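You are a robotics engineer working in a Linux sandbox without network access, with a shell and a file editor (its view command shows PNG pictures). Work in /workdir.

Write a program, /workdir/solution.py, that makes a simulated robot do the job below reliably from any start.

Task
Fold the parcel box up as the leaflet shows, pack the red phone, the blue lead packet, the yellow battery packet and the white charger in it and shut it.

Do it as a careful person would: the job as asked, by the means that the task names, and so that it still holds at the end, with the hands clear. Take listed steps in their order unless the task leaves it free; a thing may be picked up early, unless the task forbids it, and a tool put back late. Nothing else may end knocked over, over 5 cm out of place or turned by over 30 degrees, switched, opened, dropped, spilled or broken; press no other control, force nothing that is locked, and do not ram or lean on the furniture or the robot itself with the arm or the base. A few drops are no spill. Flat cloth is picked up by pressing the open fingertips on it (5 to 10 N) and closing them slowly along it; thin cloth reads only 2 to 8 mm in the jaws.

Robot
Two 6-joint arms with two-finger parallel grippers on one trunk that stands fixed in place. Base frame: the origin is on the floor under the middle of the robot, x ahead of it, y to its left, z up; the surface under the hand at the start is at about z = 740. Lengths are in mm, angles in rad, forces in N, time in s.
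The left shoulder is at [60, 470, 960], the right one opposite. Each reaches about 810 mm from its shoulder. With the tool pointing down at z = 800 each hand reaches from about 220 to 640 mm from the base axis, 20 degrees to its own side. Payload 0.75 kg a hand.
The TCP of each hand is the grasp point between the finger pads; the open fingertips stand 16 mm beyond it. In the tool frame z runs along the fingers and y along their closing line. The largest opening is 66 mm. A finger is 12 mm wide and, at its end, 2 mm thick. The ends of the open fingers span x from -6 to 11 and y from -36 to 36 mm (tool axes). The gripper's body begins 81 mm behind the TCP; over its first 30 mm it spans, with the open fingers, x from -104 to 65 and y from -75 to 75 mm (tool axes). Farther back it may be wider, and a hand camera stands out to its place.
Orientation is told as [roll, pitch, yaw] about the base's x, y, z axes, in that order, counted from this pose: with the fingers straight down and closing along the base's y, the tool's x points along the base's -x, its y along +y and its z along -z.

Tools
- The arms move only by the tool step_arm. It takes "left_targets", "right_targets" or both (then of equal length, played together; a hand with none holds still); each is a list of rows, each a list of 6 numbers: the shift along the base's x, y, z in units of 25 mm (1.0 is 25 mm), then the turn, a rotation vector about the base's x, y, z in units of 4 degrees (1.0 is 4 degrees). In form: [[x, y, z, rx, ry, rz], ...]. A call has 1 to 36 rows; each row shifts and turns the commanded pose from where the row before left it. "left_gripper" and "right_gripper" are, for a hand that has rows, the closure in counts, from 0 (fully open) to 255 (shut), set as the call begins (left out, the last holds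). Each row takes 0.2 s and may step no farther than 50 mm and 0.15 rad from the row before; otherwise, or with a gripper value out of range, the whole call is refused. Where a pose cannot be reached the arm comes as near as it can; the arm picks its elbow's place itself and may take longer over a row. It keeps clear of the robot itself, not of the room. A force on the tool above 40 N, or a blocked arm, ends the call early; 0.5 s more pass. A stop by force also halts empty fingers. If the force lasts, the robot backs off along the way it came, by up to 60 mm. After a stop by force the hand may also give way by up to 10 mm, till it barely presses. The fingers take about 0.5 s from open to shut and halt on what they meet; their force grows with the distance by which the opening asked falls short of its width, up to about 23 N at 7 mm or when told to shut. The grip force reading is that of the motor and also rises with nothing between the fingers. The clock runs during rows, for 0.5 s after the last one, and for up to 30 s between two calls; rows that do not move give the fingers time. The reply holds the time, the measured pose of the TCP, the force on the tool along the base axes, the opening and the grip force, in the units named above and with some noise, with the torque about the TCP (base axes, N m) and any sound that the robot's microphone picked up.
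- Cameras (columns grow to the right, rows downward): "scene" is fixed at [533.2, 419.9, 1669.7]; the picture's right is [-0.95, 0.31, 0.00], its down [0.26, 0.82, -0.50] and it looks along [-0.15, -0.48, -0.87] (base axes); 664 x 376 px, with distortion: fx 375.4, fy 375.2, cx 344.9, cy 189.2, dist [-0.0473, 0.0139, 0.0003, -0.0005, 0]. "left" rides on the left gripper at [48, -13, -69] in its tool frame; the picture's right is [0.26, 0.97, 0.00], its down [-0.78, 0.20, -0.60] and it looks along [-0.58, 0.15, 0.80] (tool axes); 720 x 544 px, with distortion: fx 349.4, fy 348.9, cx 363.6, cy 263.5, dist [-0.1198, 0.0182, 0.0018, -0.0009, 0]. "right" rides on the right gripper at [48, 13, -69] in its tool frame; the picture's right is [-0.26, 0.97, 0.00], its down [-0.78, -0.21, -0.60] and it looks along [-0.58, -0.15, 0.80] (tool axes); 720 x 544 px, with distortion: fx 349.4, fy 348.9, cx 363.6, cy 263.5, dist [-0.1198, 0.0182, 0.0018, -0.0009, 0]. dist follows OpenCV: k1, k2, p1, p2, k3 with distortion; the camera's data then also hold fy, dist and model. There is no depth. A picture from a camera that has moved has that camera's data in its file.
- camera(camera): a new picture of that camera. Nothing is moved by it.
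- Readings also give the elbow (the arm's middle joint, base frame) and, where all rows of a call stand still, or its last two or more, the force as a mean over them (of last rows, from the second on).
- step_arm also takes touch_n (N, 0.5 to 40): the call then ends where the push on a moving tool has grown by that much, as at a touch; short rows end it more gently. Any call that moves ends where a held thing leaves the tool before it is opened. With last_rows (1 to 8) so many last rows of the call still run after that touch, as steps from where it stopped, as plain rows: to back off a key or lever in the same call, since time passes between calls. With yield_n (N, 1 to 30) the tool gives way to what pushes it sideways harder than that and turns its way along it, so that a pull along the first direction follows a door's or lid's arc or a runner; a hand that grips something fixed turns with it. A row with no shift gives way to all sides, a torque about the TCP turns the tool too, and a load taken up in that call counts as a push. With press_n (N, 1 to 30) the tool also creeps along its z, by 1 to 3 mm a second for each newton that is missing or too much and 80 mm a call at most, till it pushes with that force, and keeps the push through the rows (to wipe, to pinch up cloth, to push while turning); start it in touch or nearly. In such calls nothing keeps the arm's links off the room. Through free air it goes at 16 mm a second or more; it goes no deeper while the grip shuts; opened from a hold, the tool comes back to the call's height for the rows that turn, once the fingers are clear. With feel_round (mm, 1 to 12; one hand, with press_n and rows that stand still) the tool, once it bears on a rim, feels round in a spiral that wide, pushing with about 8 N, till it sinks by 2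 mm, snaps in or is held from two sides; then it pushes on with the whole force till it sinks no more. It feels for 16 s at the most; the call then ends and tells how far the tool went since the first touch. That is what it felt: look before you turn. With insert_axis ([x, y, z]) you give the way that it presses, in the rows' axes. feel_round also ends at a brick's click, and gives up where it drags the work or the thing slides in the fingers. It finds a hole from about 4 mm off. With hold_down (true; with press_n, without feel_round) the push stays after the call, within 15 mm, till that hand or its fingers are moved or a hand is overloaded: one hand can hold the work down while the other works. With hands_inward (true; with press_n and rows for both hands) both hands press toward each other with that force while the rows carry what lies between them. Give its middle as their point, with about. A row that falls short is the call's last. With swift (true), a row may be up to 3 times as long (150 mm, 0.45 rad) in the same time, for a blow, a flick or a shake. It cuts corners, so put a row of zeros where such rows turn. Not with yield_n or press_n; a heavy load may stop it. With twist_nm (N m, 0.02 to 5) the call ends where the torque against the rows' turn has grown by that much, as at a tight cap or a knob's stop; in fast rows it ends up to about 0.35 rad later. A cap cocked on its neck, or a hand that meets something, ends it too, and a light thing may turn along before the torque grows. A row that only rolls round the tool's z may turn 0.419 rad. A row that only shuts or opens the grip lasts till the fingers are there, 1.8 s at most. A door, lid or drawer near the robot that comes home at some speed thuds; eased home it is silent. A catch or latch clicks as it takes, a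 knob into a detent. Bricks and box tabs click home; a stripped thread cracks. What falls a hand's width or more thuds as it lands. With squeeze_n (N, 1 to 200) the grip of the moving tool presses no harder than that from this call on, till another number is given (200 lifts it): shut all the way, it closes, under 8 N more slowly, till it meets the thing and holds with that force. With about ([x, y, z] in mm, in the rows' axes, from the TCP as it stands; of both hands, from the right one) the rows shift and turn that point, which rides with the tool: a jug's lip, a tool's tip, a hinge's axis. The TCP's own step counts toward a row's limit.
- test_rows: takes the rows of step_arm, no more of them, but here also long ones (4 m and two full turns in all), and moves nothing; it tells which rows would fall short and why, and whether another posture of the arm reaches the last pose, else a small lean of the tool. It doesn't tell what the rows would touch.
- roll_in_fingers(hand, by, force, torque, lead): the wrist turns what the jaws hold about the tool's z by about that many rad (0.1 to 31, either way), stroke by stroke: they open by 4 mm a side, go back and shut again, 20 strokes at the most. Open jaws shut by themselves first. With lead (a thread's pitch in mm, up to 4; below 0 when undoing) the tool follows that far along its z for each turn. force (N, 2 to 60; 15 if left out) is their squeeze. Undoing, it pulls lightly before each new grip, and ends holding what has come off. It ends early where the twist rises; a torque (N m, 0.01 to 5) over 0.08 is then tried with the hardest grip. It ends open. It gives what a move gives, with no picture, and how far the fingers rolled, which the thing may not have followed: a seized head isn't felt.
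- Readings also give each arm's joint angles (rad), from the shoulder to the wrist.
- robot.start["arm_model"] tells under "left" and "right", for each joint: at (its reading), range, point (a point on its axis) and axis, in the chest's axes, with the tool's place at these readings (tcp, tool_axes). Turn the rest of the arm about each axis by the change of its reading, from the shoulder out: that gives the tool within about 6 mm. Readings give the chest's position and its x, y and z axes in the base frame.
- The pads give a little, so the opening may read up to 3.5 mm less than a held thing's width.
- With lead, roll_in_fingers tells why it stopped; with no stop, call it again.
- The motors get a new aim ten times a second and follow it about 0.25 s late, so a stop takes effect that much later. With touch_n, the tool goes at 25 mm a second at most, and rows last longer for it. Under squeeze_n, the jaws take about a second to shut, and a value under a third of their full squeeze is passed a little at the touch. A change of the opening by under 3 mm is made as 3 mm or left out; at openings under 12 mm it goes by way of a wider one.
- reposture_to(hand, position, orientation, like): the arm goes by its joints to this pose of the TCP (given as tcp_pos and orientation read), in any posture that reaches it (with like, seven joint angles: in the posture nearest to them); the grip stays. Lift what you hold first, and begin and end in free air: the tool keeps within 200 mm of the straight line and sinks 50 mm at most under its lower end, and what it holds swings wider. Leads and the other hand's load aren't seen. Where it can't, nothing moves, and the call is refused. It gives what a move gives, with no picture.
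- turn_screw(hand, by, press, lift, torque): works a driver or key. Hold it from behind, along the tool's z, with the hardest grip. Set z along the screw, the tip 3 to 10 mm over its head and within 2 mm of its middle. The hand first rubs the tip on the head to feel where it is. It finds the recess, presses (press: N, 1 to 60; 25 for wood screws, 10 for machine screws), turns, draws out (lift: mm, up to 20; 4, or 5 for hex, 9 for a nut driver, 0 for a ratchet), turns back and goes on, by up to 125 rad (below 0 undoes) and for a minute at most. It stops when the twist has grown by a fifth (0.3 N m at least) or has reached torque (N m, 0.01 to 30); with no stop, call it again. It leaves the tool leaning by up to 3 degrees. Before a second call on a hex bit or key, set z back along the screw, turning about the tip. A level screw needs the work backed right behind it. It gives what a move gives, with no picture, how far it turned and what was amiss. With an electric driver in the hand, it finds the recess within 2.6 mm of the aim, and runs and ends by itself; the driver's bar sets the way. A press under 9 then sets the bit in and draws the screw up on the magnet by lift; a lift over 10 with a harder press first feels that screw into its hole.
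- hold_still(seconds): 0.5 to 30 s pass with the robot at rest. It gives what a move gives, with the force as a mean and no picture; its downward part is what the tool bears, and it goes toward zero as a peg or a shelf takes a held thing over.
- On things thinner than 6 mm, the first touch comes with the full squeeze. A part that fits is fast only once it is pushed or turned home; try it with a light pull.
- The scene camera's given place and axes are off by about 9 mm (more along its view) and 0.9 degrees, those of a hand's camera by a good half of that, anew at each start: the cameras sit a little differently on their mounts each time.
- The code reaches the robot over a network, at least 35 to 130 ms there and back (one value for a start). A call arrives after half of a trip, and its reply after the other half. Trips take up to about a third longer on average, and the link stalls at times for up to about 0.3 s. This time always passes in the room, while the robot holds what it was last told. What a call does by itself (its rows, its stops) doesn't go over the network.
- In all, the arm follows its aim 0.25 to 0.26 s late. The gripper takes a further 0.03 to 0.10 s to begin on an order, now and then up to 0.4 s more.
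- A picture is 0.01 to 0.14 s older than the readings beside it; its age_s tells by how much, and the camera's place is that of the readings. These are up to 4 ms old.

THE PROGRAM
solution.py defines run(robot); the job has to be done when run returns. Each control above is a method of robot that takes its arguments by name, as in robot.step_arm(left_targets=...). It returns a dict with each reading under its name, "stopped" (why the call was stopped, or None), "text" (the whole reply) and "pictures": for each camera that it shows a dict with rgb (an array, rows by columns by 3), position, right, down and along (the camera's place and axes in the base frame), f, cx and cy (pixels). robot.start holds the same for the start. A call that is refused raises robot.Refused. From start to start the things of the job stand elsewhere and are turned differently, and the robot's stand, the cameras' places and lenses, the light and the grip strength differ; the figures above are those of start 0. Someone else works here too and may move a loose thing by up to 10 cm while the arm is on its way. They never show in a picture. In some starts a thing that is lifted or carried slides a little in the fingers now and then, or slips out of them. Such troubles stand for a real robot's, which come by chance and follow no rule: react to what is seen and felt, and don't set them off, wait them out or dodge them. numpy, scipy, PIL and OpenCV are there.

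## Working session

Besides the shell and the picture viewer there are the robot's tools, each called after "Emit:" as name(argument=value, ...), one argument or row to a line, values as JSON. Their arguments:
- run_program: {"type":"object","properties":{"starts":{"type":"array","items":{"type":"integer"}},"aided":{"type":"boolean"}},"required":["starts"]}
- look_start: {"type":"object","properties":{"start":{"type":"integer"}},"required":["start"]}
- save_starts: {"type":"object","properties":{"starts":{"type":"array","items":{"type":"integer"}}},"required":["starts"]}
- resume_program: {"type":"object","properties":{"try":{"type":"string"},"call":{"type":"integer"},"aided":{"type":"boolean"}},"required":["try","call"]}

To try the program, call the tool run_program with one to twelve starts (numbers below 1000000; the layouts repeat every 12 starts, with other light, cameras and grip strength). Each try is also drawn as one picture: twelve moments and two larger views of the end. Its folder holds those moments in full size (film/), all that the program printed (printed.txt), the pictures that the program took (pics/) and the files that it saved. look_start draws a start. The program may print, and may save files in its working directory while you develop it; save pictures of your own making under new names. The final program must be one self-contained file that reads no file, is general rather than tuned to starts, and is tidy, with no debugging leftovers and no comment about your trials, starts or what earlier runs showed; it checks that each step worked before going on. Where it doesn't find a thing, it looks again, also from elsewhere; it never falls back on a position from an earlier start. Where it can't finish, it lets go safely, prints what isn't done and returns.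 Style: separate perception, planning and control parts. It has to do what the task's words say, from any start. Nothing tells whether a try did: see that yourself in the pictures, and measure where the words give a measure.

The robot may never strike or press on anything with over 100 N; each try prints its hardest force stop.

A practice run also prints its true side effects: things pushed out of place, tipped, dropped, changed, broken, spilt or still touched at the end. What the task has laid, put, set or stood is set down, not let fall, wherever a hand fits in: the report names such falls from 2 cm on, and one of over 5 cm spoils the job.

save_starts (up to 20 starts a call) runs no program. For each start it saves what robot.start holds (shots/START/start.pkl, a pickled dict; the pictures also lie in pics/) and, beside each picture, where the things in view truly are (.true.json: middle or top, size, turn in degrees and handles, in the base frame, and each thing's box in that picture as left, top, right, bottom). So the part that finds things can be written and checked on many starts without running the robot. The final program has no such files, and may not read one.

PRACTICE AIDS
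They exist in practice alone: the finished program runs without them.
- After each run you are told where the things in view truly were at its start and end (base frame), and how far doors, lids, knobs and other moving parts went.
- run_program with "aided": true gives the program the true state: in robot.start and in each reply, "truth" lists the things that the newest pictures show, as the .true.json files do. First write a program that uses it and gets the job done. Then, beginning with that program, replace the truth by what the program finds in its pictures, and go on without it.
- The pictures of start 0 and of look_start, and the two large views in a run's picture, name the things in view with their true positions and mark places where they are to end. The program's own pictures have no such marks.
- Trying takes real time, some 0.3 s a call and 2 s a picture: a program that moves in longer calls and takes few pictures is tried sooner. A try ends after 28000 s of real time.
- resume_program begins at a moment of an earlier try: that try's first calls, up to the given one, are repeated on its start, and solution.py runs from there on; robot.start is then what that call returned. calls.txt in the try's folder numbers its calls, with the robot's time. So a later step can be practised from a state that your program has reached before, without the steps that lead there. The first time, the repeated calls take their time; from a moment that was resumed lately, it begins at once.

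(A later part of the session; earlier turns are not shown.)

```bash
cd /workdir; cat src/b_perception.py
```

```text
# ======================================================================================
# Perception
# ======================================================================================

ARM = {"left": slice(0, 26), "right": slice(26, 52)}
SPOT, HEIGHT = slice(52, 55), 55
HINGE = {name: 56 + k for k, name in enumerate(HINGES)}
STATE_SIZE = 56 + len(HINGES)


def sample(image, uv):
    return ndimage.map_coordinates(image, [uv[..., 1], uv[..., 0]], order=1, mode="nearest")


def disc(radius):
    return cv2.getStructuringElement(cv2.MORPH_ELLIPSE, (2 * radius + 1, 2 * radius + 1))


def grow(mask, radius):
    return cv2.dilate(mask.astype(np.uint8), disc(radius)) > 0


def shrink(mask, radius):
    return cv2.erode(mask.astype(np.uint8), disc(radius)) > 0


def grey_balance(rgb, gains=None):
    """Channel gains that make the table, the commonest near-grey in a picture, neutral."""
    pixels = cv2.blur(rgb, (5, 5))[::5, ::5].reshape(-1, 3).astype(float) + 1
    pixels = pixels[(pixels.mean(1) > 60) & (pixels.max(1) < 245)]
    tint = np.log(pixels[:, [0, 2]] / pixels[:, [1]])
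    if gains is None:
        counts, xs, ys = np.histogram2d(*tint.T, bins=25, range=[[-0.15, 0.2], [-0.2, 0.15]])
        i, j = np.unravel_index(ndimage.gaussian_filter(counts, 1).argmax(), counts.shape)
        centre = np.array([xs[i], ys[j]])
    else:
        centre = -np.log(gains[[0, 2]])
    for _ in range(3):
        near = np.linalg.norm(tint - centre, axis=1) < 0.04
        if near.mean() > 0.1:
            centre = tint[near].mean(0)
    return np.exp(-np.array([centre[0], 0, centre[1]]))


class View:
    """A hand camera's picture, free of distortion and colour cast, with the posture it was taken in."""

    BORDER = 50

    def __init__(self, side, picture, joints, widths, gains):
        self.side, self.joints, self.widths = side, joints, widths
        axes = np.array([picture["right"], picture["down"], picture["along"]], float).T
        tip = tip_pose(side, joints[side])
        self.mount = Pose(tip.R.T @ (np.array(picture["position"]) - tip.p), tip.R.T @ turn(turn_vector(axes)))
        self.focal = np.array([picture["f"], picture.get("fy", picture["f"])])
        self.centre = np.array([picture["cx"], picture["cy"]]) + self.BORDER
        self.shape = tuple(n + 2 * self.BORDER for n in picture["rgb"].shape[:2])
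        lens = [np.array([[self.focal[0], 0, self.centre[0] - b], [0, self.focal[1], self.centre[1] - b], [0, 0, 1]])
                for b in (self.BORDER, 0)]
        maps = cv2.initUndistortRectifyMap(lens[0], np.array(picture.get("dist", [0.0] * 5)), None, lens[1],
                                           self.shape[::-1], cv2.CV_32FC1)
        rgb = cv2.remap(picture["rgb"].astype("f4"), *maps, cv2.INTER_LINEAR, borderMode=cv2.BORDER_REPLICATE)
        self.framed = cv2.remap(np.ones(picture["rgb"].shape[:2], np.uint8), *maps, cv2.INTER_NEAREST) > 0
        red, green, blue = np.moveaxis(cv2.GaussianBlur(rgb, (0, 0), 0.8) * gains.astype("f4"), 2, 0)
        total = red + green + blue + 12
        self.light = np.log(total)
        self.warm = (red - blue) / total
        self.green = (green - (red + blue) / 2) / total
        self.hidden = ~self.framed

    def camera(self, calibration):
        mount = compose(self.mount, Pose(calibration[CAMERA], turn(calibration[CAMERA_TURN])))
        return compose(tip_pose(self.side, self.joints[self.side], calibration), mount)

    def project(self, camera, points):
        local = (points - camera.p) @ camera.R
        return local[..., :2] / np.maximum(local[..., 2:], 1) * self.focal + self.centre, local[..., 2]

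    def rays(self, camera, uv):
        """The pixels' rays, scaled so that a length along them is a depth."""
        return np.concatenate([(uv - self.centre) / self.focal, np.ones(uv.shape[:-1] + (1,))], -1) @ camera.R.T

    def covered(self, camera, bodies, step=1):
        """The pixels, each step-th of them, that the bodies cover."""
        mask = np.zeros((-(-self.shape[0] // step), -(-self.shape[1] // step)), np.uint8)
        for solid, pose in bodies:
            corners = place(pose, solid.corners)
            uv, depth = self.project(camera, corners)
            if depth.min() < 10:
                cuts = [a + (b - a) * (da - 10) / (da - db) for a, da in zip(corners, depth)
                        for b, db in zip(corners, depth) if da >= 10 > db]
                uv = self.project(camera, np.array([*corners[depth >= 10], *cuts]).reshape(-1, 3))[0]
            if len(uv) > 2:
                cv2.fillConvexPoly(mask, cv2.convexHull((uv * (8 / step)).astype(np.int32)), 1, shift=3)
        return mask > 0

    def shows(self, uv, mask=None):
        """Whether the pixels lie in the picture and clear of the robot (or in the given mask)."""
        u, v = np.rint(uv[..., 0]).astype(int), np.rint(uv[..., 1]).astype(int)
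        inside = (u >= 0) & (v >= 0) & (u < self.shape[1]) & (v < self.shape[0])
        return inside & (~self.hidden if mask is None else mask)[v * inside, u * inside]

    def card(self):
        """+1 where a pixel has the colour of card, -1 where it has not, 0 where it doesn't tell."""
        telling = ~self.hidden & (self.warm < 0.4) & (self.warm > -0.1) & (self.green > -0.05)
        return np.clip((self.warm - 0.09) / 0.04, -1, 1) * telling


Edges = namedtuple("Edges", "points owner edge uv normal depth on_table")


def trace_edges(view, camera, bodies, owners, table):
    """Points on the visible outlines of the bodies numbered in owners; on_table marks those seen against it."""
    eyes = [(camera.p - pose.p) @ pose.R for _, pose in bodies]
    found = []
    for k in owners:
        solid, pose = bodies[k]
        keep = solid.outline(eyes[k])
        points = place(pose, solid.points[keep])
        uv, depth = view.project(camera, points)
        along = view.project(camera, points + 0.5 * solid.tangents[keep] @ pose.R.T)[0] - uv
        inward = view.project(camera, points + 0.01 * (place(pose, solid.corners).mean(0) - points))[0] - uv
        normal = along[:, ::-1] * [1, -1] / (np.linalg.norm(along, axis=1, keepdims=True) + 1e-9)
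        normal *= -np.sign((normal * inward).sum(1, keepdims=True))
        found.append((points, np.full(len(uv), k), 1024 * k + solid.edges[keep], uv, normal, depth))
    points, owner, edge, uv, normal, depth = map(np.concatenate, zip(*found))
    keep = (depth > 30) & view.shows(uv + 3 * normal) & view.shows(uv - 3 * normal)
    points, owner, edge, uv, normal, depth = (a[keep] for a in (points, owner, edge, uv, normal, depth))
    rays = view.rays(camera, np.concatenate([uv + k * normal for k in (-2.5, 1, 5)]))
    nearest = np.min([solid.hit(eye, rays @ pose.R) for (solid, pose), eye in zip(bodies, eyes)], 0)
    inner, outer, farther = nearest.reshape(3, -1)
    clear = np.isinf(outer) & np.isinf(farther)
    keep = (inner > depth - 12) & (clear | (np.minimum(outer, farther) > depth + 8))
    clear &= table.lies_behind(camera.p, rays[2 * len(uv):])
    return Edges(*(a[keep] for a in (points, owner, edge, uv, normal, depth, clear)))


def edge_profiles(view, edges, reach):
    """Offsets along each edge point's normal, and how much of an edge the picture shows at them."""
    offsets = np.arange(-reach - 3, reach + 4)
    across = edges.uv[:, None] + offsets[:, None] * edges.normal[:, None]
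    grid = across + np.arange(-4, 5, 2)[:, None, None, None] * (edges.normal[:, None, ::-1] * [1, -1])
    light, warm = (ndimage.gaussian_filter1d(sample(image, grid), 1.0, axis=2, order=1)
                   for image in (view.light, view.warm))
    against_table = -warm.mean(0) / 0.012
    against_any = 0.6 * np.hypot(light.mean(0) / 0.02, warm.mean(0) / 0.012) + 0.4 * np.abs(light).mean(0) / 0.02
    strength = np.where(edges.on_table[:, None], against_table, against_any)
    return offsets, strength * view.shows(across) * (np.abs(offsets) <= reach)


def best_offsets(offsets, strength, spread):
    """Where each profile peaks, nearer peaks being preferred, and how high."""
    rows = np.arange(len(strength))
    rank = np.sqrt(np.maximum(strength, 0)) * np.exp(-0.5 * (offsets / spread[:, None]) ** 2)
    rank[:, 1:-1] *= (strength[:, 1:-1] >= strength[:, 2:]) & (strength[:, 1:-1] >= strength[:, :-2])
    k = np.clip(rank.argmax(1), 1, len(offsets) - 2)
    a, b, c = strength[rows, k - 1], strength[rows, k], strength[rows, k + 1]
    return offsets[k] + np.clip(0.5 * (a - c) / np.minimum(a - 2 * b + c, -1e-6), -1, 1), b


def climb(score, spot, steps):
    """Pattern search for the best spot near the given one."""
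    spot, best = np.array(spot, float), score(spot)
    for step in steps:
        moves = np.concatenate([np.diag(step), -np.diag(step)])
        for _ in range(12):
            scores = [score(spot + move) for move in moves]
            if max(scores) <= best:
                break
            best, spot = max(scores), spot + moves[np.argmax(scores)]
    return spot, best


class TableMap:
    """Where the bare table top has been seen, and what has to be taken to stand elsewhere."""

    CELL, LOW, SHAPE = 5.0, np.array([50.0, -800.0]), (170, 320)

    def __init__(self):
        self.height = TABLE
        self.bare = self.inset = self.headroom = None

    def cells(self):
        xy = self.LOW + self.CELL * np.stack(np.indices(self.SHAPE), -1)
        return np.concatenate([xy, np.full(self.SHAPE + (1,), self.height)], -1)

    def at(self, grid, points):
        index = np.clip(np.rint((points[..., :2] - self.LOW) / self.CELL), 0, np.array(self.SHAPE) - 1).astype(int)
        return grid[index[..., 0], index[..., 1]]

    def lies_behind(self, eye, rays):
        if self.bare is None:
            return np.ones(rays.shape[:-1], bool)
        reach = (self.height - eye[2]) / np.minimum(rays[..., 2:], -1e-3)
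        return self.at(self.bare, eye + reach * rays)

    def under(self, bodies):
        mask = np.zeros(self.SHAPE, np.uint8)
        for solid, pose in bodies:
            corners = (place(pose, solid.corners)[:, 1::-1] - self.LOW[::-1]) / self.CELL
            cv2.fillConvexPoly(mask, cv2.convexHull((corners * 8).astype(np.int32)), 1, shift=3)
        return mask > 0

    def survey(self, sightings, blank, things, height):
        """Spreads out from the blank over all that is smooth and grey in the (view, camera) sightings."""
        self.height = height
        cells, known = self.cells(), self.under(blank)
        patches = []
        for view, camera in sightings:
            uv, depth = view.project(camera, cells)
            seen = view.shows(uv) & (depth > 50) & (np.linalg.norm(cells - camera.p, axis=-1) < 800)
            labels = ndimage.label(plain_grey(view))[0]
            patches.append(seen * labels[tuple(np.rint(uv[..., ::-1] * seen[..., None]).astype(int).transpose(2, 0, 1))])
        bare = np.zeros(self.SHAPE, bool)
        seeds = grow(known, 3) & ~grow(known, 1)
        for _ in range(4):
            for patch in patches:
                hits, sizes = np.bincount(patch[seeds], minlength=patch.max() + 1), np.bincount(patch.ravel())
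                bare |= (patch > 0) & ((hits > 15) & ((hits > 0.15 * sizes) | (hits > 60)))[patch]
            seeds |= shrink(bare, 1)
        bare = shrink(grow(bare | known | grow(self.under(things), 2), 3), 3)
        islands = ndimage.label(bare)[0]
        self.bare = islands == np.bincount(islands[known]).argmax()
        self.inset = (ndimage.distance_transform_edt(self.bare) - ndimage.distance_transform_edt(~self.bare)) * self.CELL
        blocked = ~self.bare & (np.cumsum(shrink(self.bare, 4), 0) > 0) | ~self.bare.any(0) & (cells[..., 0] > 350)
        self.headroom = (ndimage.distance_transform_edt(~blocked) - ndimage.distance_transform_edt(blocked)) * self.CELL

    def clearance(self, points):
        """How far points are from what stands beyond the bare table, taken to be low at its rim and to rise."""
        beside, above = self.at(self.headroom, points), points[..., 2] - self.height
        return np.maximum(beside, np.maximum((above - 80 + 2 * np.minimum(beside, 0)) / 2.2, above - 300))


def plain_grey(view):
    light = cv2.GaussianBlur(view.light, (0, 0), 1.2)
    slope = np.hypot(*np.gradient(light))
    warm, green = (cv2.GaussianBlur(image, (0, 0), 2) for image in (view.warm, view.green))
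    grey = (np.abs(warm - 0.005) < 0.045) & (np.abs(green) < 0.022) & ~view.hidden
    return shrink(grey & (slope < 0.018), 1)


def thing_colour(view, name):
    """+1 where a pixel has the thing's colour, -1 where it has not, 0 where it doesn't tell."""
    if name == "white charger":
        grey = (np.abs(view.warm) < 0.07) & (np.abs(view.green) < 0.03) & ~view.hidden
        around = [cv2.blur(image.astype("f4"), (151, 151)) for image in (view.light * grey, grey)]
        excess = view.light - around[0] / np.maximum(around[1], 1e-3)
        evidence = np.where(grey, np.clip((excess - 0.09) / 0.06, -1, 1), -1)
    elif name == "blue lead packet":
        evidence = np.clip((-view.warm - 0.08) / 0.05, -1, 1)
    elif name == "yellow battery packet":
        evidence = np.clip(np.minimum(view.warm - 0.2, view.green - 0.05) / 0.03, -1, 1)
    else:
        evidence = np.clip(np.minimum(view.warm - 0.12, -view.green - 0.07) / 0.03, -1, 1)
    filled = np.zeros(view.shape, np.uint8)
    outlines = cv2.findContours(shrink(grow(evidence > 0.3, 2), 2).astype(np.uint8), cv2.RETR_EXTERNAL,
                                cv2.CHAIN_APPROX_SIMPLE)[0]
    for outline in outlines:
        cv2.fillConvexPoly(filled, cv2.convexHull(outline), 1)
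    return np.where(filled, 1.0, evidence) * ~view.hidden


def find_thing(name, view, camera, height, allowed):
    """The best match for a thing that lies at this height: (spot, quality up to 1), or None.

    allowed(spot) rules places out."""
    evidence = thing_colour(view, name)
    coarse = cv2.blur(evidence, (2, 2))[::2, ::2]
    solid, (width, length, tall) = THING_SOLIDS[name], THINGS[name].size
    labels, count = ndimage.label(evidence > 0.3)
    areas = np.bincount(labels.ravel())
    best = None
    for blob in np.flatnonzero(areas[1:] > 150) + 1:
        ray = view.rays(camera, np.argwhere(labels == blob).mean(0)[::-1])
        depth = (height + tall / 2 - camera.p[2]) / min(ray[2], -1e-3)
        middle = camera.p + depth * ray
        expected = width * length * view.focal.prod() / depth ** 2
        if not (0.15 < areas[blob] / expected < 3.5 and allowed(middle)):
            continue

        def cover(spot):
            return view.covered(camera, [(solid, on_table(spot, height))], 2)

        def score(spot):
            return coarse[cover(spot)].sum()

        starts = sorted(([*middle[:2], angle] for angle in range(0, 180, 20)), key=score)[-2:]
        spot, total = max((climb(score, start, [(8, 8, 10), (3, 3, 4), (1, 1, 1.5)]) for start in starts),
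                          key=lambda result: result[1])
        mask = cover(spot)
        beside = grow(mask, 5) & ~grow(mask, 2)
        uncut = view.shows(view.project(camera, place(on_table(spot, height), solid.corners))[0]).mean()
        quality = total / mask.sum() * (0.7 + 0.3 * uncut) - (coarse[beside] > 0).mean()
        if best is None or quality > best[1]:
            best = spot, quality
    return best


class Belief:
    """A Gaussian estimate of both arms' calibration, the box's place and its hinge angles."""

    def __init__(self):
        self.x = np.zeros(STATE_SIZE)
        self.x[HEIGHT] = TABLE
        self.P = np.diag(np.r_[CALIBRATION_SIGMA, CALIBRATION_SIGMA, 30, 30, 8, 3, [0.3] * len(HINGES)] ** 2)
        self.postures = {}
        self.table = TableMap()
        self.things = {}

    @property
    def spot(self):
        return self.x[SPOT].copy()

    @property
    def frame(self):
        return on_table(self.x[SPOT], self.x[HEIGHT])

    def calibration(self, side):
        return self.x[ARM[side]]

    def angle(self, hinge):
        return self.x[HINGE[hinge]]

    def angles(self, x=None):
        return dict(zip(HINGES, (self.x if x is None else x)[HEIGHT + 1:]))

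    def doubt(self, hinge):
        return np.sqrt(self.P[HINGE[hinge], HINGE[hinge]])

    def box_bodies(self, x=None):
        x = self.x if x is None else x
        poses = panel_poses(self.angles(x), on_table(x[SPOT], x[HEIGHT]))
        return [(PANELS[name].solid, poses[name]) for name in PANELS]

    def thing_bodies(self):
        return [(THING_SOLIDS[name], on_table(spot, self.x[HEIGHT])) for name, spot in self.things.items()]

    def loosen(self, index, sigma):
        index = np.arange(STATE_SIZE)[index]
        self.P[index, index] += np.square(sigma)

    def expect(self, hinge, angle, sigma):
        """Replaces what is known of a hinge."""
        k = HINGE[hinge]
        self.P[k], self.P[:, k] = 0, 0
        self.x[k], self.P[k, k] = angle, sigma ** 2

    def mask_robot(self, view):
        camera = view.camera(self.calibration(view.side))
        bodies = {side: hand_bodies(tip_pose(side, view.joints[side], self.calibration(side)), view.widths[side])
                  for side in SIDES}
        own = view.covered(camera, bodies[view.side][:4])
        other = view.covered(camera, bodies[OTHER[view.side]] + [(DECK, Pose(np.zeros(3), np.eye(3)))])
        black = (view.light < np.log(150)) & (np.abs(view.warm) < 0.08)
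        near = grow(own | other, 25)
        view.hidden = grow(own | other | ~view.framed | grow(shrink(black & near, 3), 3), 4)

    def take_in(self, view):
        """Readies the belief for a new view: what was left of the arm's error fades with the change of posture."""
        q = view.joints[view.side]
        fade = np.exp(-np.linalg.norm((q - self.postures.get(view.side, q)) * [2, 2, 2, 1, 1, 0.5]))
        rest = np.arange(STATE_SIZE)[ARM[view.side]][REST.start:]
        self.x[rest] *= fade
        self.P[rest] *= fade
        self.P[:, rest] *= fade
        self.loosen(rest, CALIBRATION_SIGMA[REST.start:] * np.sqrt(1.02 - fade ** 2))
        self.postures[view.side] = q
        self.mask_robot(view)

    def pixel_rates(self, view, x, edges, on_box):
        """How far each edge point moves along its normal, in pixels, for a change of each part of the state."""
        calibration = x[ARM[view.side]]
        camera = view.camera(calibration)
        slope = edges.normal * view.focal
        local = np.c_[slope, -(edges.normal * (edges.uv - view.centre)).sum(1)] / edges.depth[:, None]
        pull = local @ camera.R.T
        twists = []
        for k, sigma in enumerate(CALIBRATION_SIGMA * 1e-3):
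            moved = view.camera(calibration + sigma * np.eye(26)[k])
            twists.append(np.r_[moved.p - camera.p, turn_vector(moved.R @ camera.R.T)] / sigma)
        rates = np.zeros((len(pull), STATE_SIZE))
        rates[:, ARM[view.side]] = -np.c_[pull, np.cross(edges.points - camera.p, pull)] @ np.array(twists).T
        if not on_box:
            rates[:, ARM[view.side]] *= np.isin(np.arange(26), np.arange(CAMERA.start, CAMERA_TURN.stop))
            return rates
        frame = on_table(x[SPOT], x[HEIGHT])
        rates[:, SPOT] = np.c_[pull[:, :2], np.radians(np.cross(edges.points - frame.p, pull)[:, 2])]
        rates[:, HEIGHT] = pull[:, 2]
        poses, names = panel_poses(self.angles(x), frame), np.array(list(PANELS))[edges.owner]
        for name in HINGES:
            hinge, axis = place(poses[name], [PANELS[name].hinge])[0], poses[name].R @ PANELS[name].axis
            rates[:, HINGE[name]] = np.radians(np.cross(edges.points - hinge, pull) @ axis) * np.isin(names, carried_by(name))
        return rates

    def fit(self, view, measure, start, reaches, on_box=True):
        """The state and covariance that best explain the edges that measure(x, reach) finds."""
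        x, P = start.copy(), self.P
        for reach in reaches:
            edges, offsets, strength = measure(x, reach)
            if len(edges.uv) < 4:
                break
            J = self.pixel_rates(view, x, edges, on_box)
            spread = np.clip(2 * np.sqrt(((J @ self.P) * J).sum(1)), 2.5, reach)
            miss, peak = best_offsets(offsets, strength, spread)
            mm = view.focal[0] / edges.depth
            alike = np.unique(edges.edge, return_inverse=True, return_counts=True)
            variance = (0.6 ** 2 + (0.2 * mm) ** 2 + alike[2][alike[1]] * (0.3 * mm) ** 2) * np.where(edges.on_table, 1, 2.5)
            weight = np.clip(peak - 0.7, 0, 1) / variance
            width = np.maximum(0.25 * spread, 0.7 * mm + 0.5)
            origin, residual = x, miss
            for _ in range(4):
                trust = weight / (1 + (residual / width) ** 2) ** (1 if reach > 6 else 2)
                P = np.linalg.solve(np.eye(STATE_SIZE) + self.P @ (J.T * trust) @ J, self.P)
                x = self.x + P @ (J.T * trust) @ (miss + J @ (origin - self.x))
                residual = miss - J @ (x - origin)
        return x, (P + P.T) / 2

    def fit_fingers(self, view):
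        """Places the camera on the hand by the outlines of the open fingers."""
        def measure(x, reach):
            calibration = x[ARM[view.side]]
            tip = tip_pose(view.side, view.joints[view.side], calibration)
            bodies = [(FINGER_ENDS[sign], finger_pose(tip, sign, view.widths[view.side])) for sign in (-1, 1)]
            edges = trace_edges(view, view.camera(calibration), bodies, (0, 1), TableMap())
            edges = Edges(*(a[(edges.points - tip.p) @ tip.R[:, 2] > -32] for a in edges))
            offsets = np.arange(-reach - 3, reach + 4)
            light = sample(view.light, edges.uv[:, None] + offsets[:, None] * edges.normal[:, None])
            dark_within = ndimage.minimum_filter1d(light, 7, axis=1) < np.log(230)
            rise = ndimage.gaussian_filter1d(np.exp(light), 1.0, axis=1, order=1)
            return edges, offsets, dark_within * rise / 12

        view.hidden = ~view.framed
        self.x, self.P = self.fit(view, measure, self.x, (36, 24, 14, 8, 5, 3), on_box=False)
        self.mask_robot(view)

    def fit_box(self, view, start, reaches, ignore=()):
        owners = [k for k, name in enumerate(PANELS) if name not in ignore]

        def measure(x, reach):
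            edges = trace_edges(view, view.camera(x[ARM[view.side]]), self.box_bodies(x), owners, self.table)
            return edges, *edge_profiles(view, edges, reach)

        return self.fit(view, measure, start, reaches)

    def support(self, view, x, names=tuple(PANELS)):
        """For each visible edge point of the panels, how well (0 to 1) the picture bears it out."""
        owners = [k for k, name in enumerate(PANELS) if name in names]
        edges = trace_edges(view, view.camera(x[ARM[view.side]]), self.box_bodies(x), owners, self.table)
        if not len(edges.uv):
            return edges, np.zeros(0)
        offsets, strength = edge_profiles(view, edges, 3)
        return edges, np.clip((strength * np.exp(-0.5 * (offsets / 3) ** 2)).max(1) / 1.5 - 0.33, 0, 1)

    def card_evidence(self, view, step):
        """The view's card colour, thinned out; it counts as card only in front of the bare table."""
        uv = np.stack(np.meshgrid(np.arange(0, view.shape[1], step), np.arange(0, view.shape[0], step)), -1)
        camera = view.camera(self.calibration(view.side))
        card = cv2.blur(view.card(), (step, step))[::step, ::step]
        return np.where(self.table.lies_behind(camera.p, view.rays(camera, uv)), card, np.minimum(card, 0.3 * card))

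    def misfit(self, view, x):
        """The share of the box's area in the picture on which picture and state clearly disagree."""
        card = self.card_evidence(view, 4)
        model = view.covered(view.camera(x[ARM[view.side]]), self.box_bodies(x), 4)
        wrong = shrink(model & (card < -0.5), 1).sum()
        if self.table.bare is not None:
            wrong += shrink(~model & (card > 0.5), 1).sum()
        return wrong / max((model & (card != 0)).sum(), 500)

    def search_spot(self, views, shifts, turns):
        """The state with the box moved to where, of all the shifts and turns, it best covers the card in the views."""
        evidence = [(view, view.camera(self.calibration(view.side)), self.card_evidence(view, 8)) for view in views]
        poses = panel_poses(self.angles())
        bodies = [(PANELS[name].solid, poses[name]) for name in PANELS]

        def score(spot):
            frame, total = on_table(spot, self.x[HEIGHT]), 0
            for view, camera, card in evidence:
                total += card[view.covered(Pose((camera.p - frame.p) @ frame.R, frame.R.T @ camera.R), bodies, 8)].sum()
            return total

        spots = sorted((self.spot + spot for spot in itertools.product(shifts, shifts, turns)), key=score)
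        x = self.x.copy()
        x[SPOT] = max((climb(score, spot, [(20, 20, 8), (8, 8, 3), (3, 3, 1)]) for spot in spots[-8:]),
                      key=lambda result: result[1])[0]
        return x

    def search_hinge(self, view, x, hinge, low, high, unsure):
        """The angle between low and high that the view bears out best, and by how much it beats distant ones."""
        names = [name for name in carried_by(hinge)
                 if not any(name in carried_by(other) for other in unsure if other in carried_by(hinge)[1:])]
        skipped = [name for other in unsure if other != hinge for name in carried_by(other) if name not in names]
        camera, card = view.camera(x[ARM[view.side]]), self.card_evidence(view, 3)
        angles, scores, trial = np.arange(low, high + 1, 2.0), [], x.copy()
        for trial[HINGE[hinge]] in angles:
            bodies = [body for name, body in zip(PANELS, self.box_bodies(trial)) if name not in skipped]
            edges, borne = self.support(view, trial, names)
            scores.append((borne - 0.45).sum() + card[view.covered(camera, bodies, 3)].sum() / 40)
        scores = np.array(scores) - 0.5 * ((angles - self.angle(hinge)) / max(self.doubt(hinge), 10)) ** 2
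        best = scores.argmax()
        return angles[best], scores[best] - scores[np.abs(angles - angles[best]) > 9].max(initial=scores.min())

    def update(self, view, unsure=None):
        """Corrects the belief by a view; unsure maps hinges to the ranges that they may lie in.

        Returns whether the picture could be explained."""
        unsure = dict(unsure or {})
        loose = [name for hinge in unsure for name in carried_by(hinge)]
        saved = self.x.copy(), self.P.copy()
        for lost in (False, True):
            x = self.x
            if lost:
                self.x = x = self.search_spot([view], (-80, -40, 0, 40, 80), (-16, 0, 16))
                self.loosen(SPOT, (15, 15, 5))
            if unsure:
                x = self.fit_box(view, x, (24, 14, 8, 5), loose)[0]
                waiting = dict(unsure)
                for hinge, (low, high) in unsure.items():
                    x[HINGE[hinge]], lead = self.search_hinge(view, x, hinge, low, high, waiting)
                    if lead > 2:
                        self.expect(hinge, x[HINGE[hinge]], 4)
                        del waiting[hinge]
                loose = [name for hinge in waiting for name in carried_by(hinge)]
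            x, P = self.fit_box(view, x, (10, 6, 4, 3) if unsure else (28, 18, 11, 7, 4, 3), loose)
            if self.misfit(view, x) < (0.04 if not loose else 0.15):
                self.x, self.P = x, P
                return True
            self.x, self.P = saved[0].copy(), saved[1].copy()
        return False

    def find_blank(self, views):
        """Looks for the flat blank anywhere before the robot."""
        self.x[SPOT] = 420, -60, 180
        self.x = self.search_spot(views, (-180, -120, -60, 0, 60, 120, 180), range(-180, 180, 20))
        return [self.update(view) for view in views]
```

```bash
cd /workdir; cat src/d_control.py; cat dev/lib.py dev/exp_survey.py dev/close_ok.py dev/sheet.py
```

```text
# ======================================================================================
# Control
# ======================================================================================

class Stopped(Trouble):
    """The robot ended a move early."""


def weight_torques(side, q):
    """What the arm's own weight asks of each joint, in N m."""
    tip, places, axes = arm_chain(side, q)
    centres = [*(places[1:5] + places[2:6]) / 2, tip.p + tip.R @ [-10, 0, -121]]
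    torques = np.zeros(6)
    for last, (centre, mass) in enumerate(zip(centres, (0.8, 0.35, 0.4, 0.15, 0.65)), 2):
        torques[:last] += (axes * np.cross(centre - places, -9.81e-3 * mass * UP)).sum(1)[:last]
    return torques


def tcp_pose(side, q):
    tip = tip_pose(side, q)
    return Pose(tip.p - TIP_AHEAD * tip.R[:, 2], tip.R)


def joints_at_tcp(side, tcp, near):
    """The joint angles at a pose of the TCP; those given as near where the pose doesn't settle them."""
    q = joints_for(side, Pose(tcp.p + TIP_AHEAD * tcp.R[:, 2], tcp.R))
    return q if np.abs(q - near).max() < 0.3 else near


class Arm:
    """Turns wanted joint angles and tool forces into rows, making up for sag, friction and the joints' give.

    A Kalman filter learns the joints' friction and how far the robot's commanded pose is from the one kept here."""

    SAG = np.array([0, 3.3, 1.45, 12, 13, 0]) * 1e-3
    GIVE = 1 / np.array([130, 250, 400, 80, 80, 10.0])
    FRICTION = np.array([2.7, 20.5, 7.5, 3, 4.5, 3.5]) * 1e-3
    SCATTER = np.array([1.3, 3, 4, 3, 3.5, 3.5]) * 1e-3

    def __init__(self, side, reply):
        self.side = side
        self.read(reply)
        self.slip = np.zeros(6)
        self.x = np.r_[np.zeros(6), self.FRICTION]
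        self.P = np.diag(np.r_[np.zeros(6), 0.25 * self.FRICTION] ** 2)
        self.restart()

    def read(self, reply):
        coarse = np.delete(reply[self.side + "_joint angles"], 2)
        R = Rotation.from_euler("xyz", reply[self.side + "_orientation"]).as_matrix() @ DOWN
        fine = joints_at_tcp(self.side, Pose(np.array(reply[self.side + "_tcp_pos"]), R), coarse)
        self.q = fine if np.abs(fine - coarse).max() < 0.01 else coarse
        self.width = reply[self.side + "_gripper_width"]
        self.grip_force = reply[self.side + "_grasp_force"]

    def restart(self):
        """Takes the robot's command to lie where the arm stands."""
        self.command = tcp_pose(self.side, self.q - self.SAG * weight_torques(self.side, self.q))
        self.goal, self.loaded, self.wrench = self.q.copy(), self.q.copy(), np.zeros(6)
        self.x[:6], self.P[:6], self.P[:, :6] = 0, 0, 0
        self.P[:6, :6] = np.diag([5.0] * 3 + [0.015] * 3) ** 2

    def row(self, goal, wrench):
        q = goal + self.GIVE * (jacobian(self.side, goal).T @ wrench) * 1e-3
        self.slip = np.clip(self.slip + (q - self.loaded) / 0.003, -1, 1)
        self.goal, self.loaded, self.wrench = goal, q, wrench
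        wanted = tcp_pose(self.side, q - self.SAG * weight_torques(self.side, q) + self.x[6:] * self.slip)
        shift = wanted.p - self.x[:3] - self.command.p
        spin = turn_vector(wanted.R @ turn(-self.x[3:6]) @ self.command.R.T)
        share = 1 / max(np.linalg.norm(shift) / 49, np.linalg.norm(spin) / 0.147, 1)
        self.command = Pose(self.command.p + share * shift, turn(share * spin) @ self.command.R)
        return (share * np.r_[shift / 25, np.degrees(spin) / 4]).tolist()

    def learn(self):
        """Learns from where the arm came to rest in free air."""
        command = Pose(self.command.p + self.x[:3], self.command.R @ turn(self.x[3:6]))
        told = joints_at_tcp(self.side, command, self.q)
        miss = self.q - (told + self.SAG * weight_torques(self.side, self.q) - self.x[6:] * self.slip)
        if told is self.q or np.abs(miss).max() > 0.06:
            return
        inverse = np.linalg.pinv(jacobian(self.side, told))
        H = np.c_[inverse[:, :3], inverse[:, 3:] @ command.R, -np.diag(self.slip)]
        noise = np.diag(self.SCATTER ** 2 + (self.x[6:] * (1 - np.abs(self.slip))) ** 2)
        gain = self.P @ H.T @ np.linalg.inv(H @ self.P @ H.T + noise)
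        self.x = self.x + gain @ miss
        self.P = self.P - gain @ H @ self.P
import glob,pickle,sys,time
for f in sorted(glob.glob('/workdir/src/*.py')): exec(compile(open(f).read(),f,'exec'))
np.set_printoptions(precision=1,suppress=True,linewidth=200)
def qstart(r,h):
    p=np.array(r[h+'_tcp_pos']); R=Rotation.from_euler('xyz',r[h+'_orientation']).as_matrix()@DOWN
    return joints_for(h,Pose(p+16*R[:,2],R))
def startview(st,h):
    pic=st['pictures'][h]; return View(h,pic,{s:qstart(st,s) for s in SIDES},{s:st[s+'_gripper_width'] for s in SIDES},grey_balance(pic['rgb']))
def img(v):
    t=np.exp(v.light); r=t*(1/3-v.green/3+v.warm/2); b=t*(1/3-v.green/3-v.warm/2); g=t*(1/3+2*v.green/3)
    im=np.clip(np.dstack([b,g,r]),0,255); im=255*(im/255)**.75; im[v.hidden]*=[1,.6,.6]; return im.astype('u1')
def draw(b,v,x=None,k=.6,tag=''):
    x=b.x if x is None else x; im=cv2.resize(img(v),None,fx=k,fy=k,interpolation=cv2.INTER_AREA); e,s=b.support(v,x)
    for uv,t,q in zip(e.uv,e.on_table,s): cv2.circle(im,tuple((uv*k*4).astype(int)),5,((0,255,0) if t else (255,255,0)) if q>.4 else (0,0,255),-1,cv2.LINE_AA,2)
    im=im[::-1,::-1].copy(); cv2.putText(im,tag,(3,14),0,.45,(0,255,255),1,cv2.LINE_AA); return im
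def sheet(ims,cols,path='/workdir/w/a.png'):
    ims=list(ims)
    while len(ims)%cols: ims.append(0*ims[0])
    cv2.imwrite(path,np.vstack([np.hstack(ims[i:i+cols]) for i in range(0,len(ims),cols)]))
import sys; exec(open('/workdir/dev/lib.py').read())
def tool(az,lean=0,spin=0): return yaw(az)@pitch(-lean)@yaw(spin)@DOWN
def run(robot):
    A={h:Arm(h,robot.start) for h in SIDES}; out=[]; log=[]
    def step(h,qs,tag):
        a=A[h]; rows=[];cm=[]
        for q in qs: rows.append(a.row(q,np.zeros(6))); cm.append((a.command,a.goal,a.slip))
        for i in range(0,len(rows),36): r=robot.step_arm(**{h+'_targets':rows[i:i+36]})
        for x in A.values(): x.read(r)
        log.append(dict(h=h,tag=tag,cm=cm,q=a.q,x=a.x.copy(),stopped=r['stopped'])); return r
    def go(h,p,R):
        a=A[h]; q=joints_for(h,Pose(np.array(p,float),R)); t=tip_pose(h,a.goal)
        n=int(max(np.abs(q-a.goal).max()/.1,np.linalg.norm(t.p-p)/28,np.linalg.norm(turn_vector(R@t.R.T))/.095))+1
        step(h,[a.goal+(q-a.goal)*i/n for i in range(1,n+1)],'go'); a.learn()
    def look(h):
        r=robot.camera(camera=h); out.append(dict(c=h,pic=r['pictures'][h],q={s:A[s].q for s in SIDES},width={s:A[s].width for s in SIDES},truth=r.get('truth')))
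    for h in SIDES: out.append(dict(c=h,pic=robot.start['pictures'][h],q={s:A[s].q for s in SIDES},width={s:A[s].width for s in SIDES},truth=robot.start.get('truth')))
    for h,p,az,lean in (('right',(450,-100,1000),180,0),('right',(420,-400,1050),90,0),('right',(380,-260,1050),-90,0),('left',(420,60,1000),-90,5),('left',(380,330,1040),-90,0),('left',(480,200,1040),0,0),('left',(430,150,1040),90,0)):
        go(h,p,tool(az,lean)); look(h)
    pickle.dump(out,open('survey.pkl','wb'))
    if abs(sum(robot.start['left_tcp_pos'])*10)%3<1.5 or 1:
        rng=np.random.default_rng(1); h='right'; a=A[h]
        for k in range(14):
            c=np.array([rng.uniform(330,480),rng.uniform(-200,-50),870]); R=tool(rng.choice([0,90,-90]),0); go(h,c,R)
            if k%2: step(h,[a.goal]*3,'wait'); step(h,[a.goal]*8,'wait2')
            for d,pace in ((rng.normal(0,12,3)*[1,1,0]+[0,0,-55],12),(np.array([0,0,-9.]),3),(rng.normal(0,10,3),6)):
                n=int(np.linalg.norm(d)/pace)+1; step(h,[joints_for(h,Pose(c+d*i/n,R)) for i in range(1,n+1)],f'line{pace}'); c=c+d
                if k%2: step(h,[a.goal]*3,'wait')
    pickle.dump(log,open('track.pkl','wb'))
import sys; sys.path.insert(0,'/workdir/dev')
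from ctl import *
def run(robot):
    g=Rig(robot,('047_start7',352)); h='left'; r='right'
    try:
        g.st.update(bp=np.array([408,115,740.]),yaw=178); P=BP(g,1); PL=BP(g,1)
        LQ=lambda y,z:W(g,[0,y,z],tool(90,62),(-3,0,0))
        S=lambda al,bw=90,rr=50,ro=-46,o=1.3:P(*lidpt(bw,90-al,rr,o)[1:],ro,-35)
        def C(al,ph,a,l,dz=0):
            U=lidpt(90,90-al,153.7-a); L=flappt(al,ph,l); d=U-L; m=(U+L)/2
            return PL(m[1],m[2]+dz,np.degrees(np.arctan2(d[2],d[1])),0),count(np.linalg.norm(d))
        g.line(h,[LQ(-125,45),LQ(-140,170)],free=True,step=14); g.line(h,[C(38,58,32,38,40)[0]],grip=0,step=20,turn=6,free=True); g.look(h)
        g.line(h,[C(38,58,32,38,5)[0]],free=True)
        for c in ((34,66,32,37),(31,80,33,36),(29,95,34,35),(27,110,35,33),(21,110,35,31),(17,107,35,29),(12,101,35,24)):
            p,w=C(*c); g.line(h,[p,p],grip=w,step=5); g.say(f'{c}',h)
        g.look(h); U=lambda al,ro,w,F=0:PL(*lidpt(90,90-al,125)[1:],ro,w/2,(0,-F))
        g.line(h,[U(10,8,42)]); g.line(h,[U(9,8,66)]*3,grip=0); g.say('open',h)
        g.line(h,[U(0,5,66),U(0,5,66,8)]+[U(0,5,66,8)]*20,step=4); g.say('shut',h)
        g.line(r,[S(40,70,80,-46,20),S(40,50,120,-35,40)],step=10); g.say('free',r)
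        rise(g,h,100); g.say('free',h); robot.hold_still(seconds=25); g.done(); g.look(h); g.say('end',r); g.look(r); g.look('scene')
    finally: g.save()
import sys,pickle,cv2,numpy as np,glob
run=sorted(glob.glob('/workdir/runs/%s*'%sys.argv[1]))[-1] if sys.argv[1]!='last' else sorted(glob.glob('/workdir/runs/*'))[-1]
P=pickle.load(open(run+'/pics.pkl','rb')); cols=int(sys.argv[2]) if len(sys.argv)>2 else 3
if len(sys.argv)>3: P=[P[int(i)] for i in sys.argv[3].split(',')] if ',' in sys.argv[3] else P[slice(*[int(x) if x else None for x in sys.argv[3].split(':')])]
W=1440//cols; H=W*544//720; ims=[]
for e in P:
    im=e['pic']['rgb'][:,:,::-1]
    if e['c']!='scene': im=im[::-1,::-1]
    k=min(W/im.shape[1],H/im.shape[0]); im=cv2.resize(im,None,fx=k,fy=k,interpolation=cv2.INTER_AREA); o=np.zeros((H,W,3),'u1'); o[:im.shape[0],:im.shape[1]]=im[:H,:W]
    cv2.putText(o,e['c'][0]+e['tag'],(3,15),0,.55,(0,255,255),1,cv2.LINE_AA); ims.append(o)
while len(ims)%cols: ims.append(np.zeros((H,W,3),'u1'))
cv2.imwrite('/workdir/w/a.png',np.vstack([np.hstack(ims[i:i+cols]) for i in range(0,len(ims),cols)]))
```

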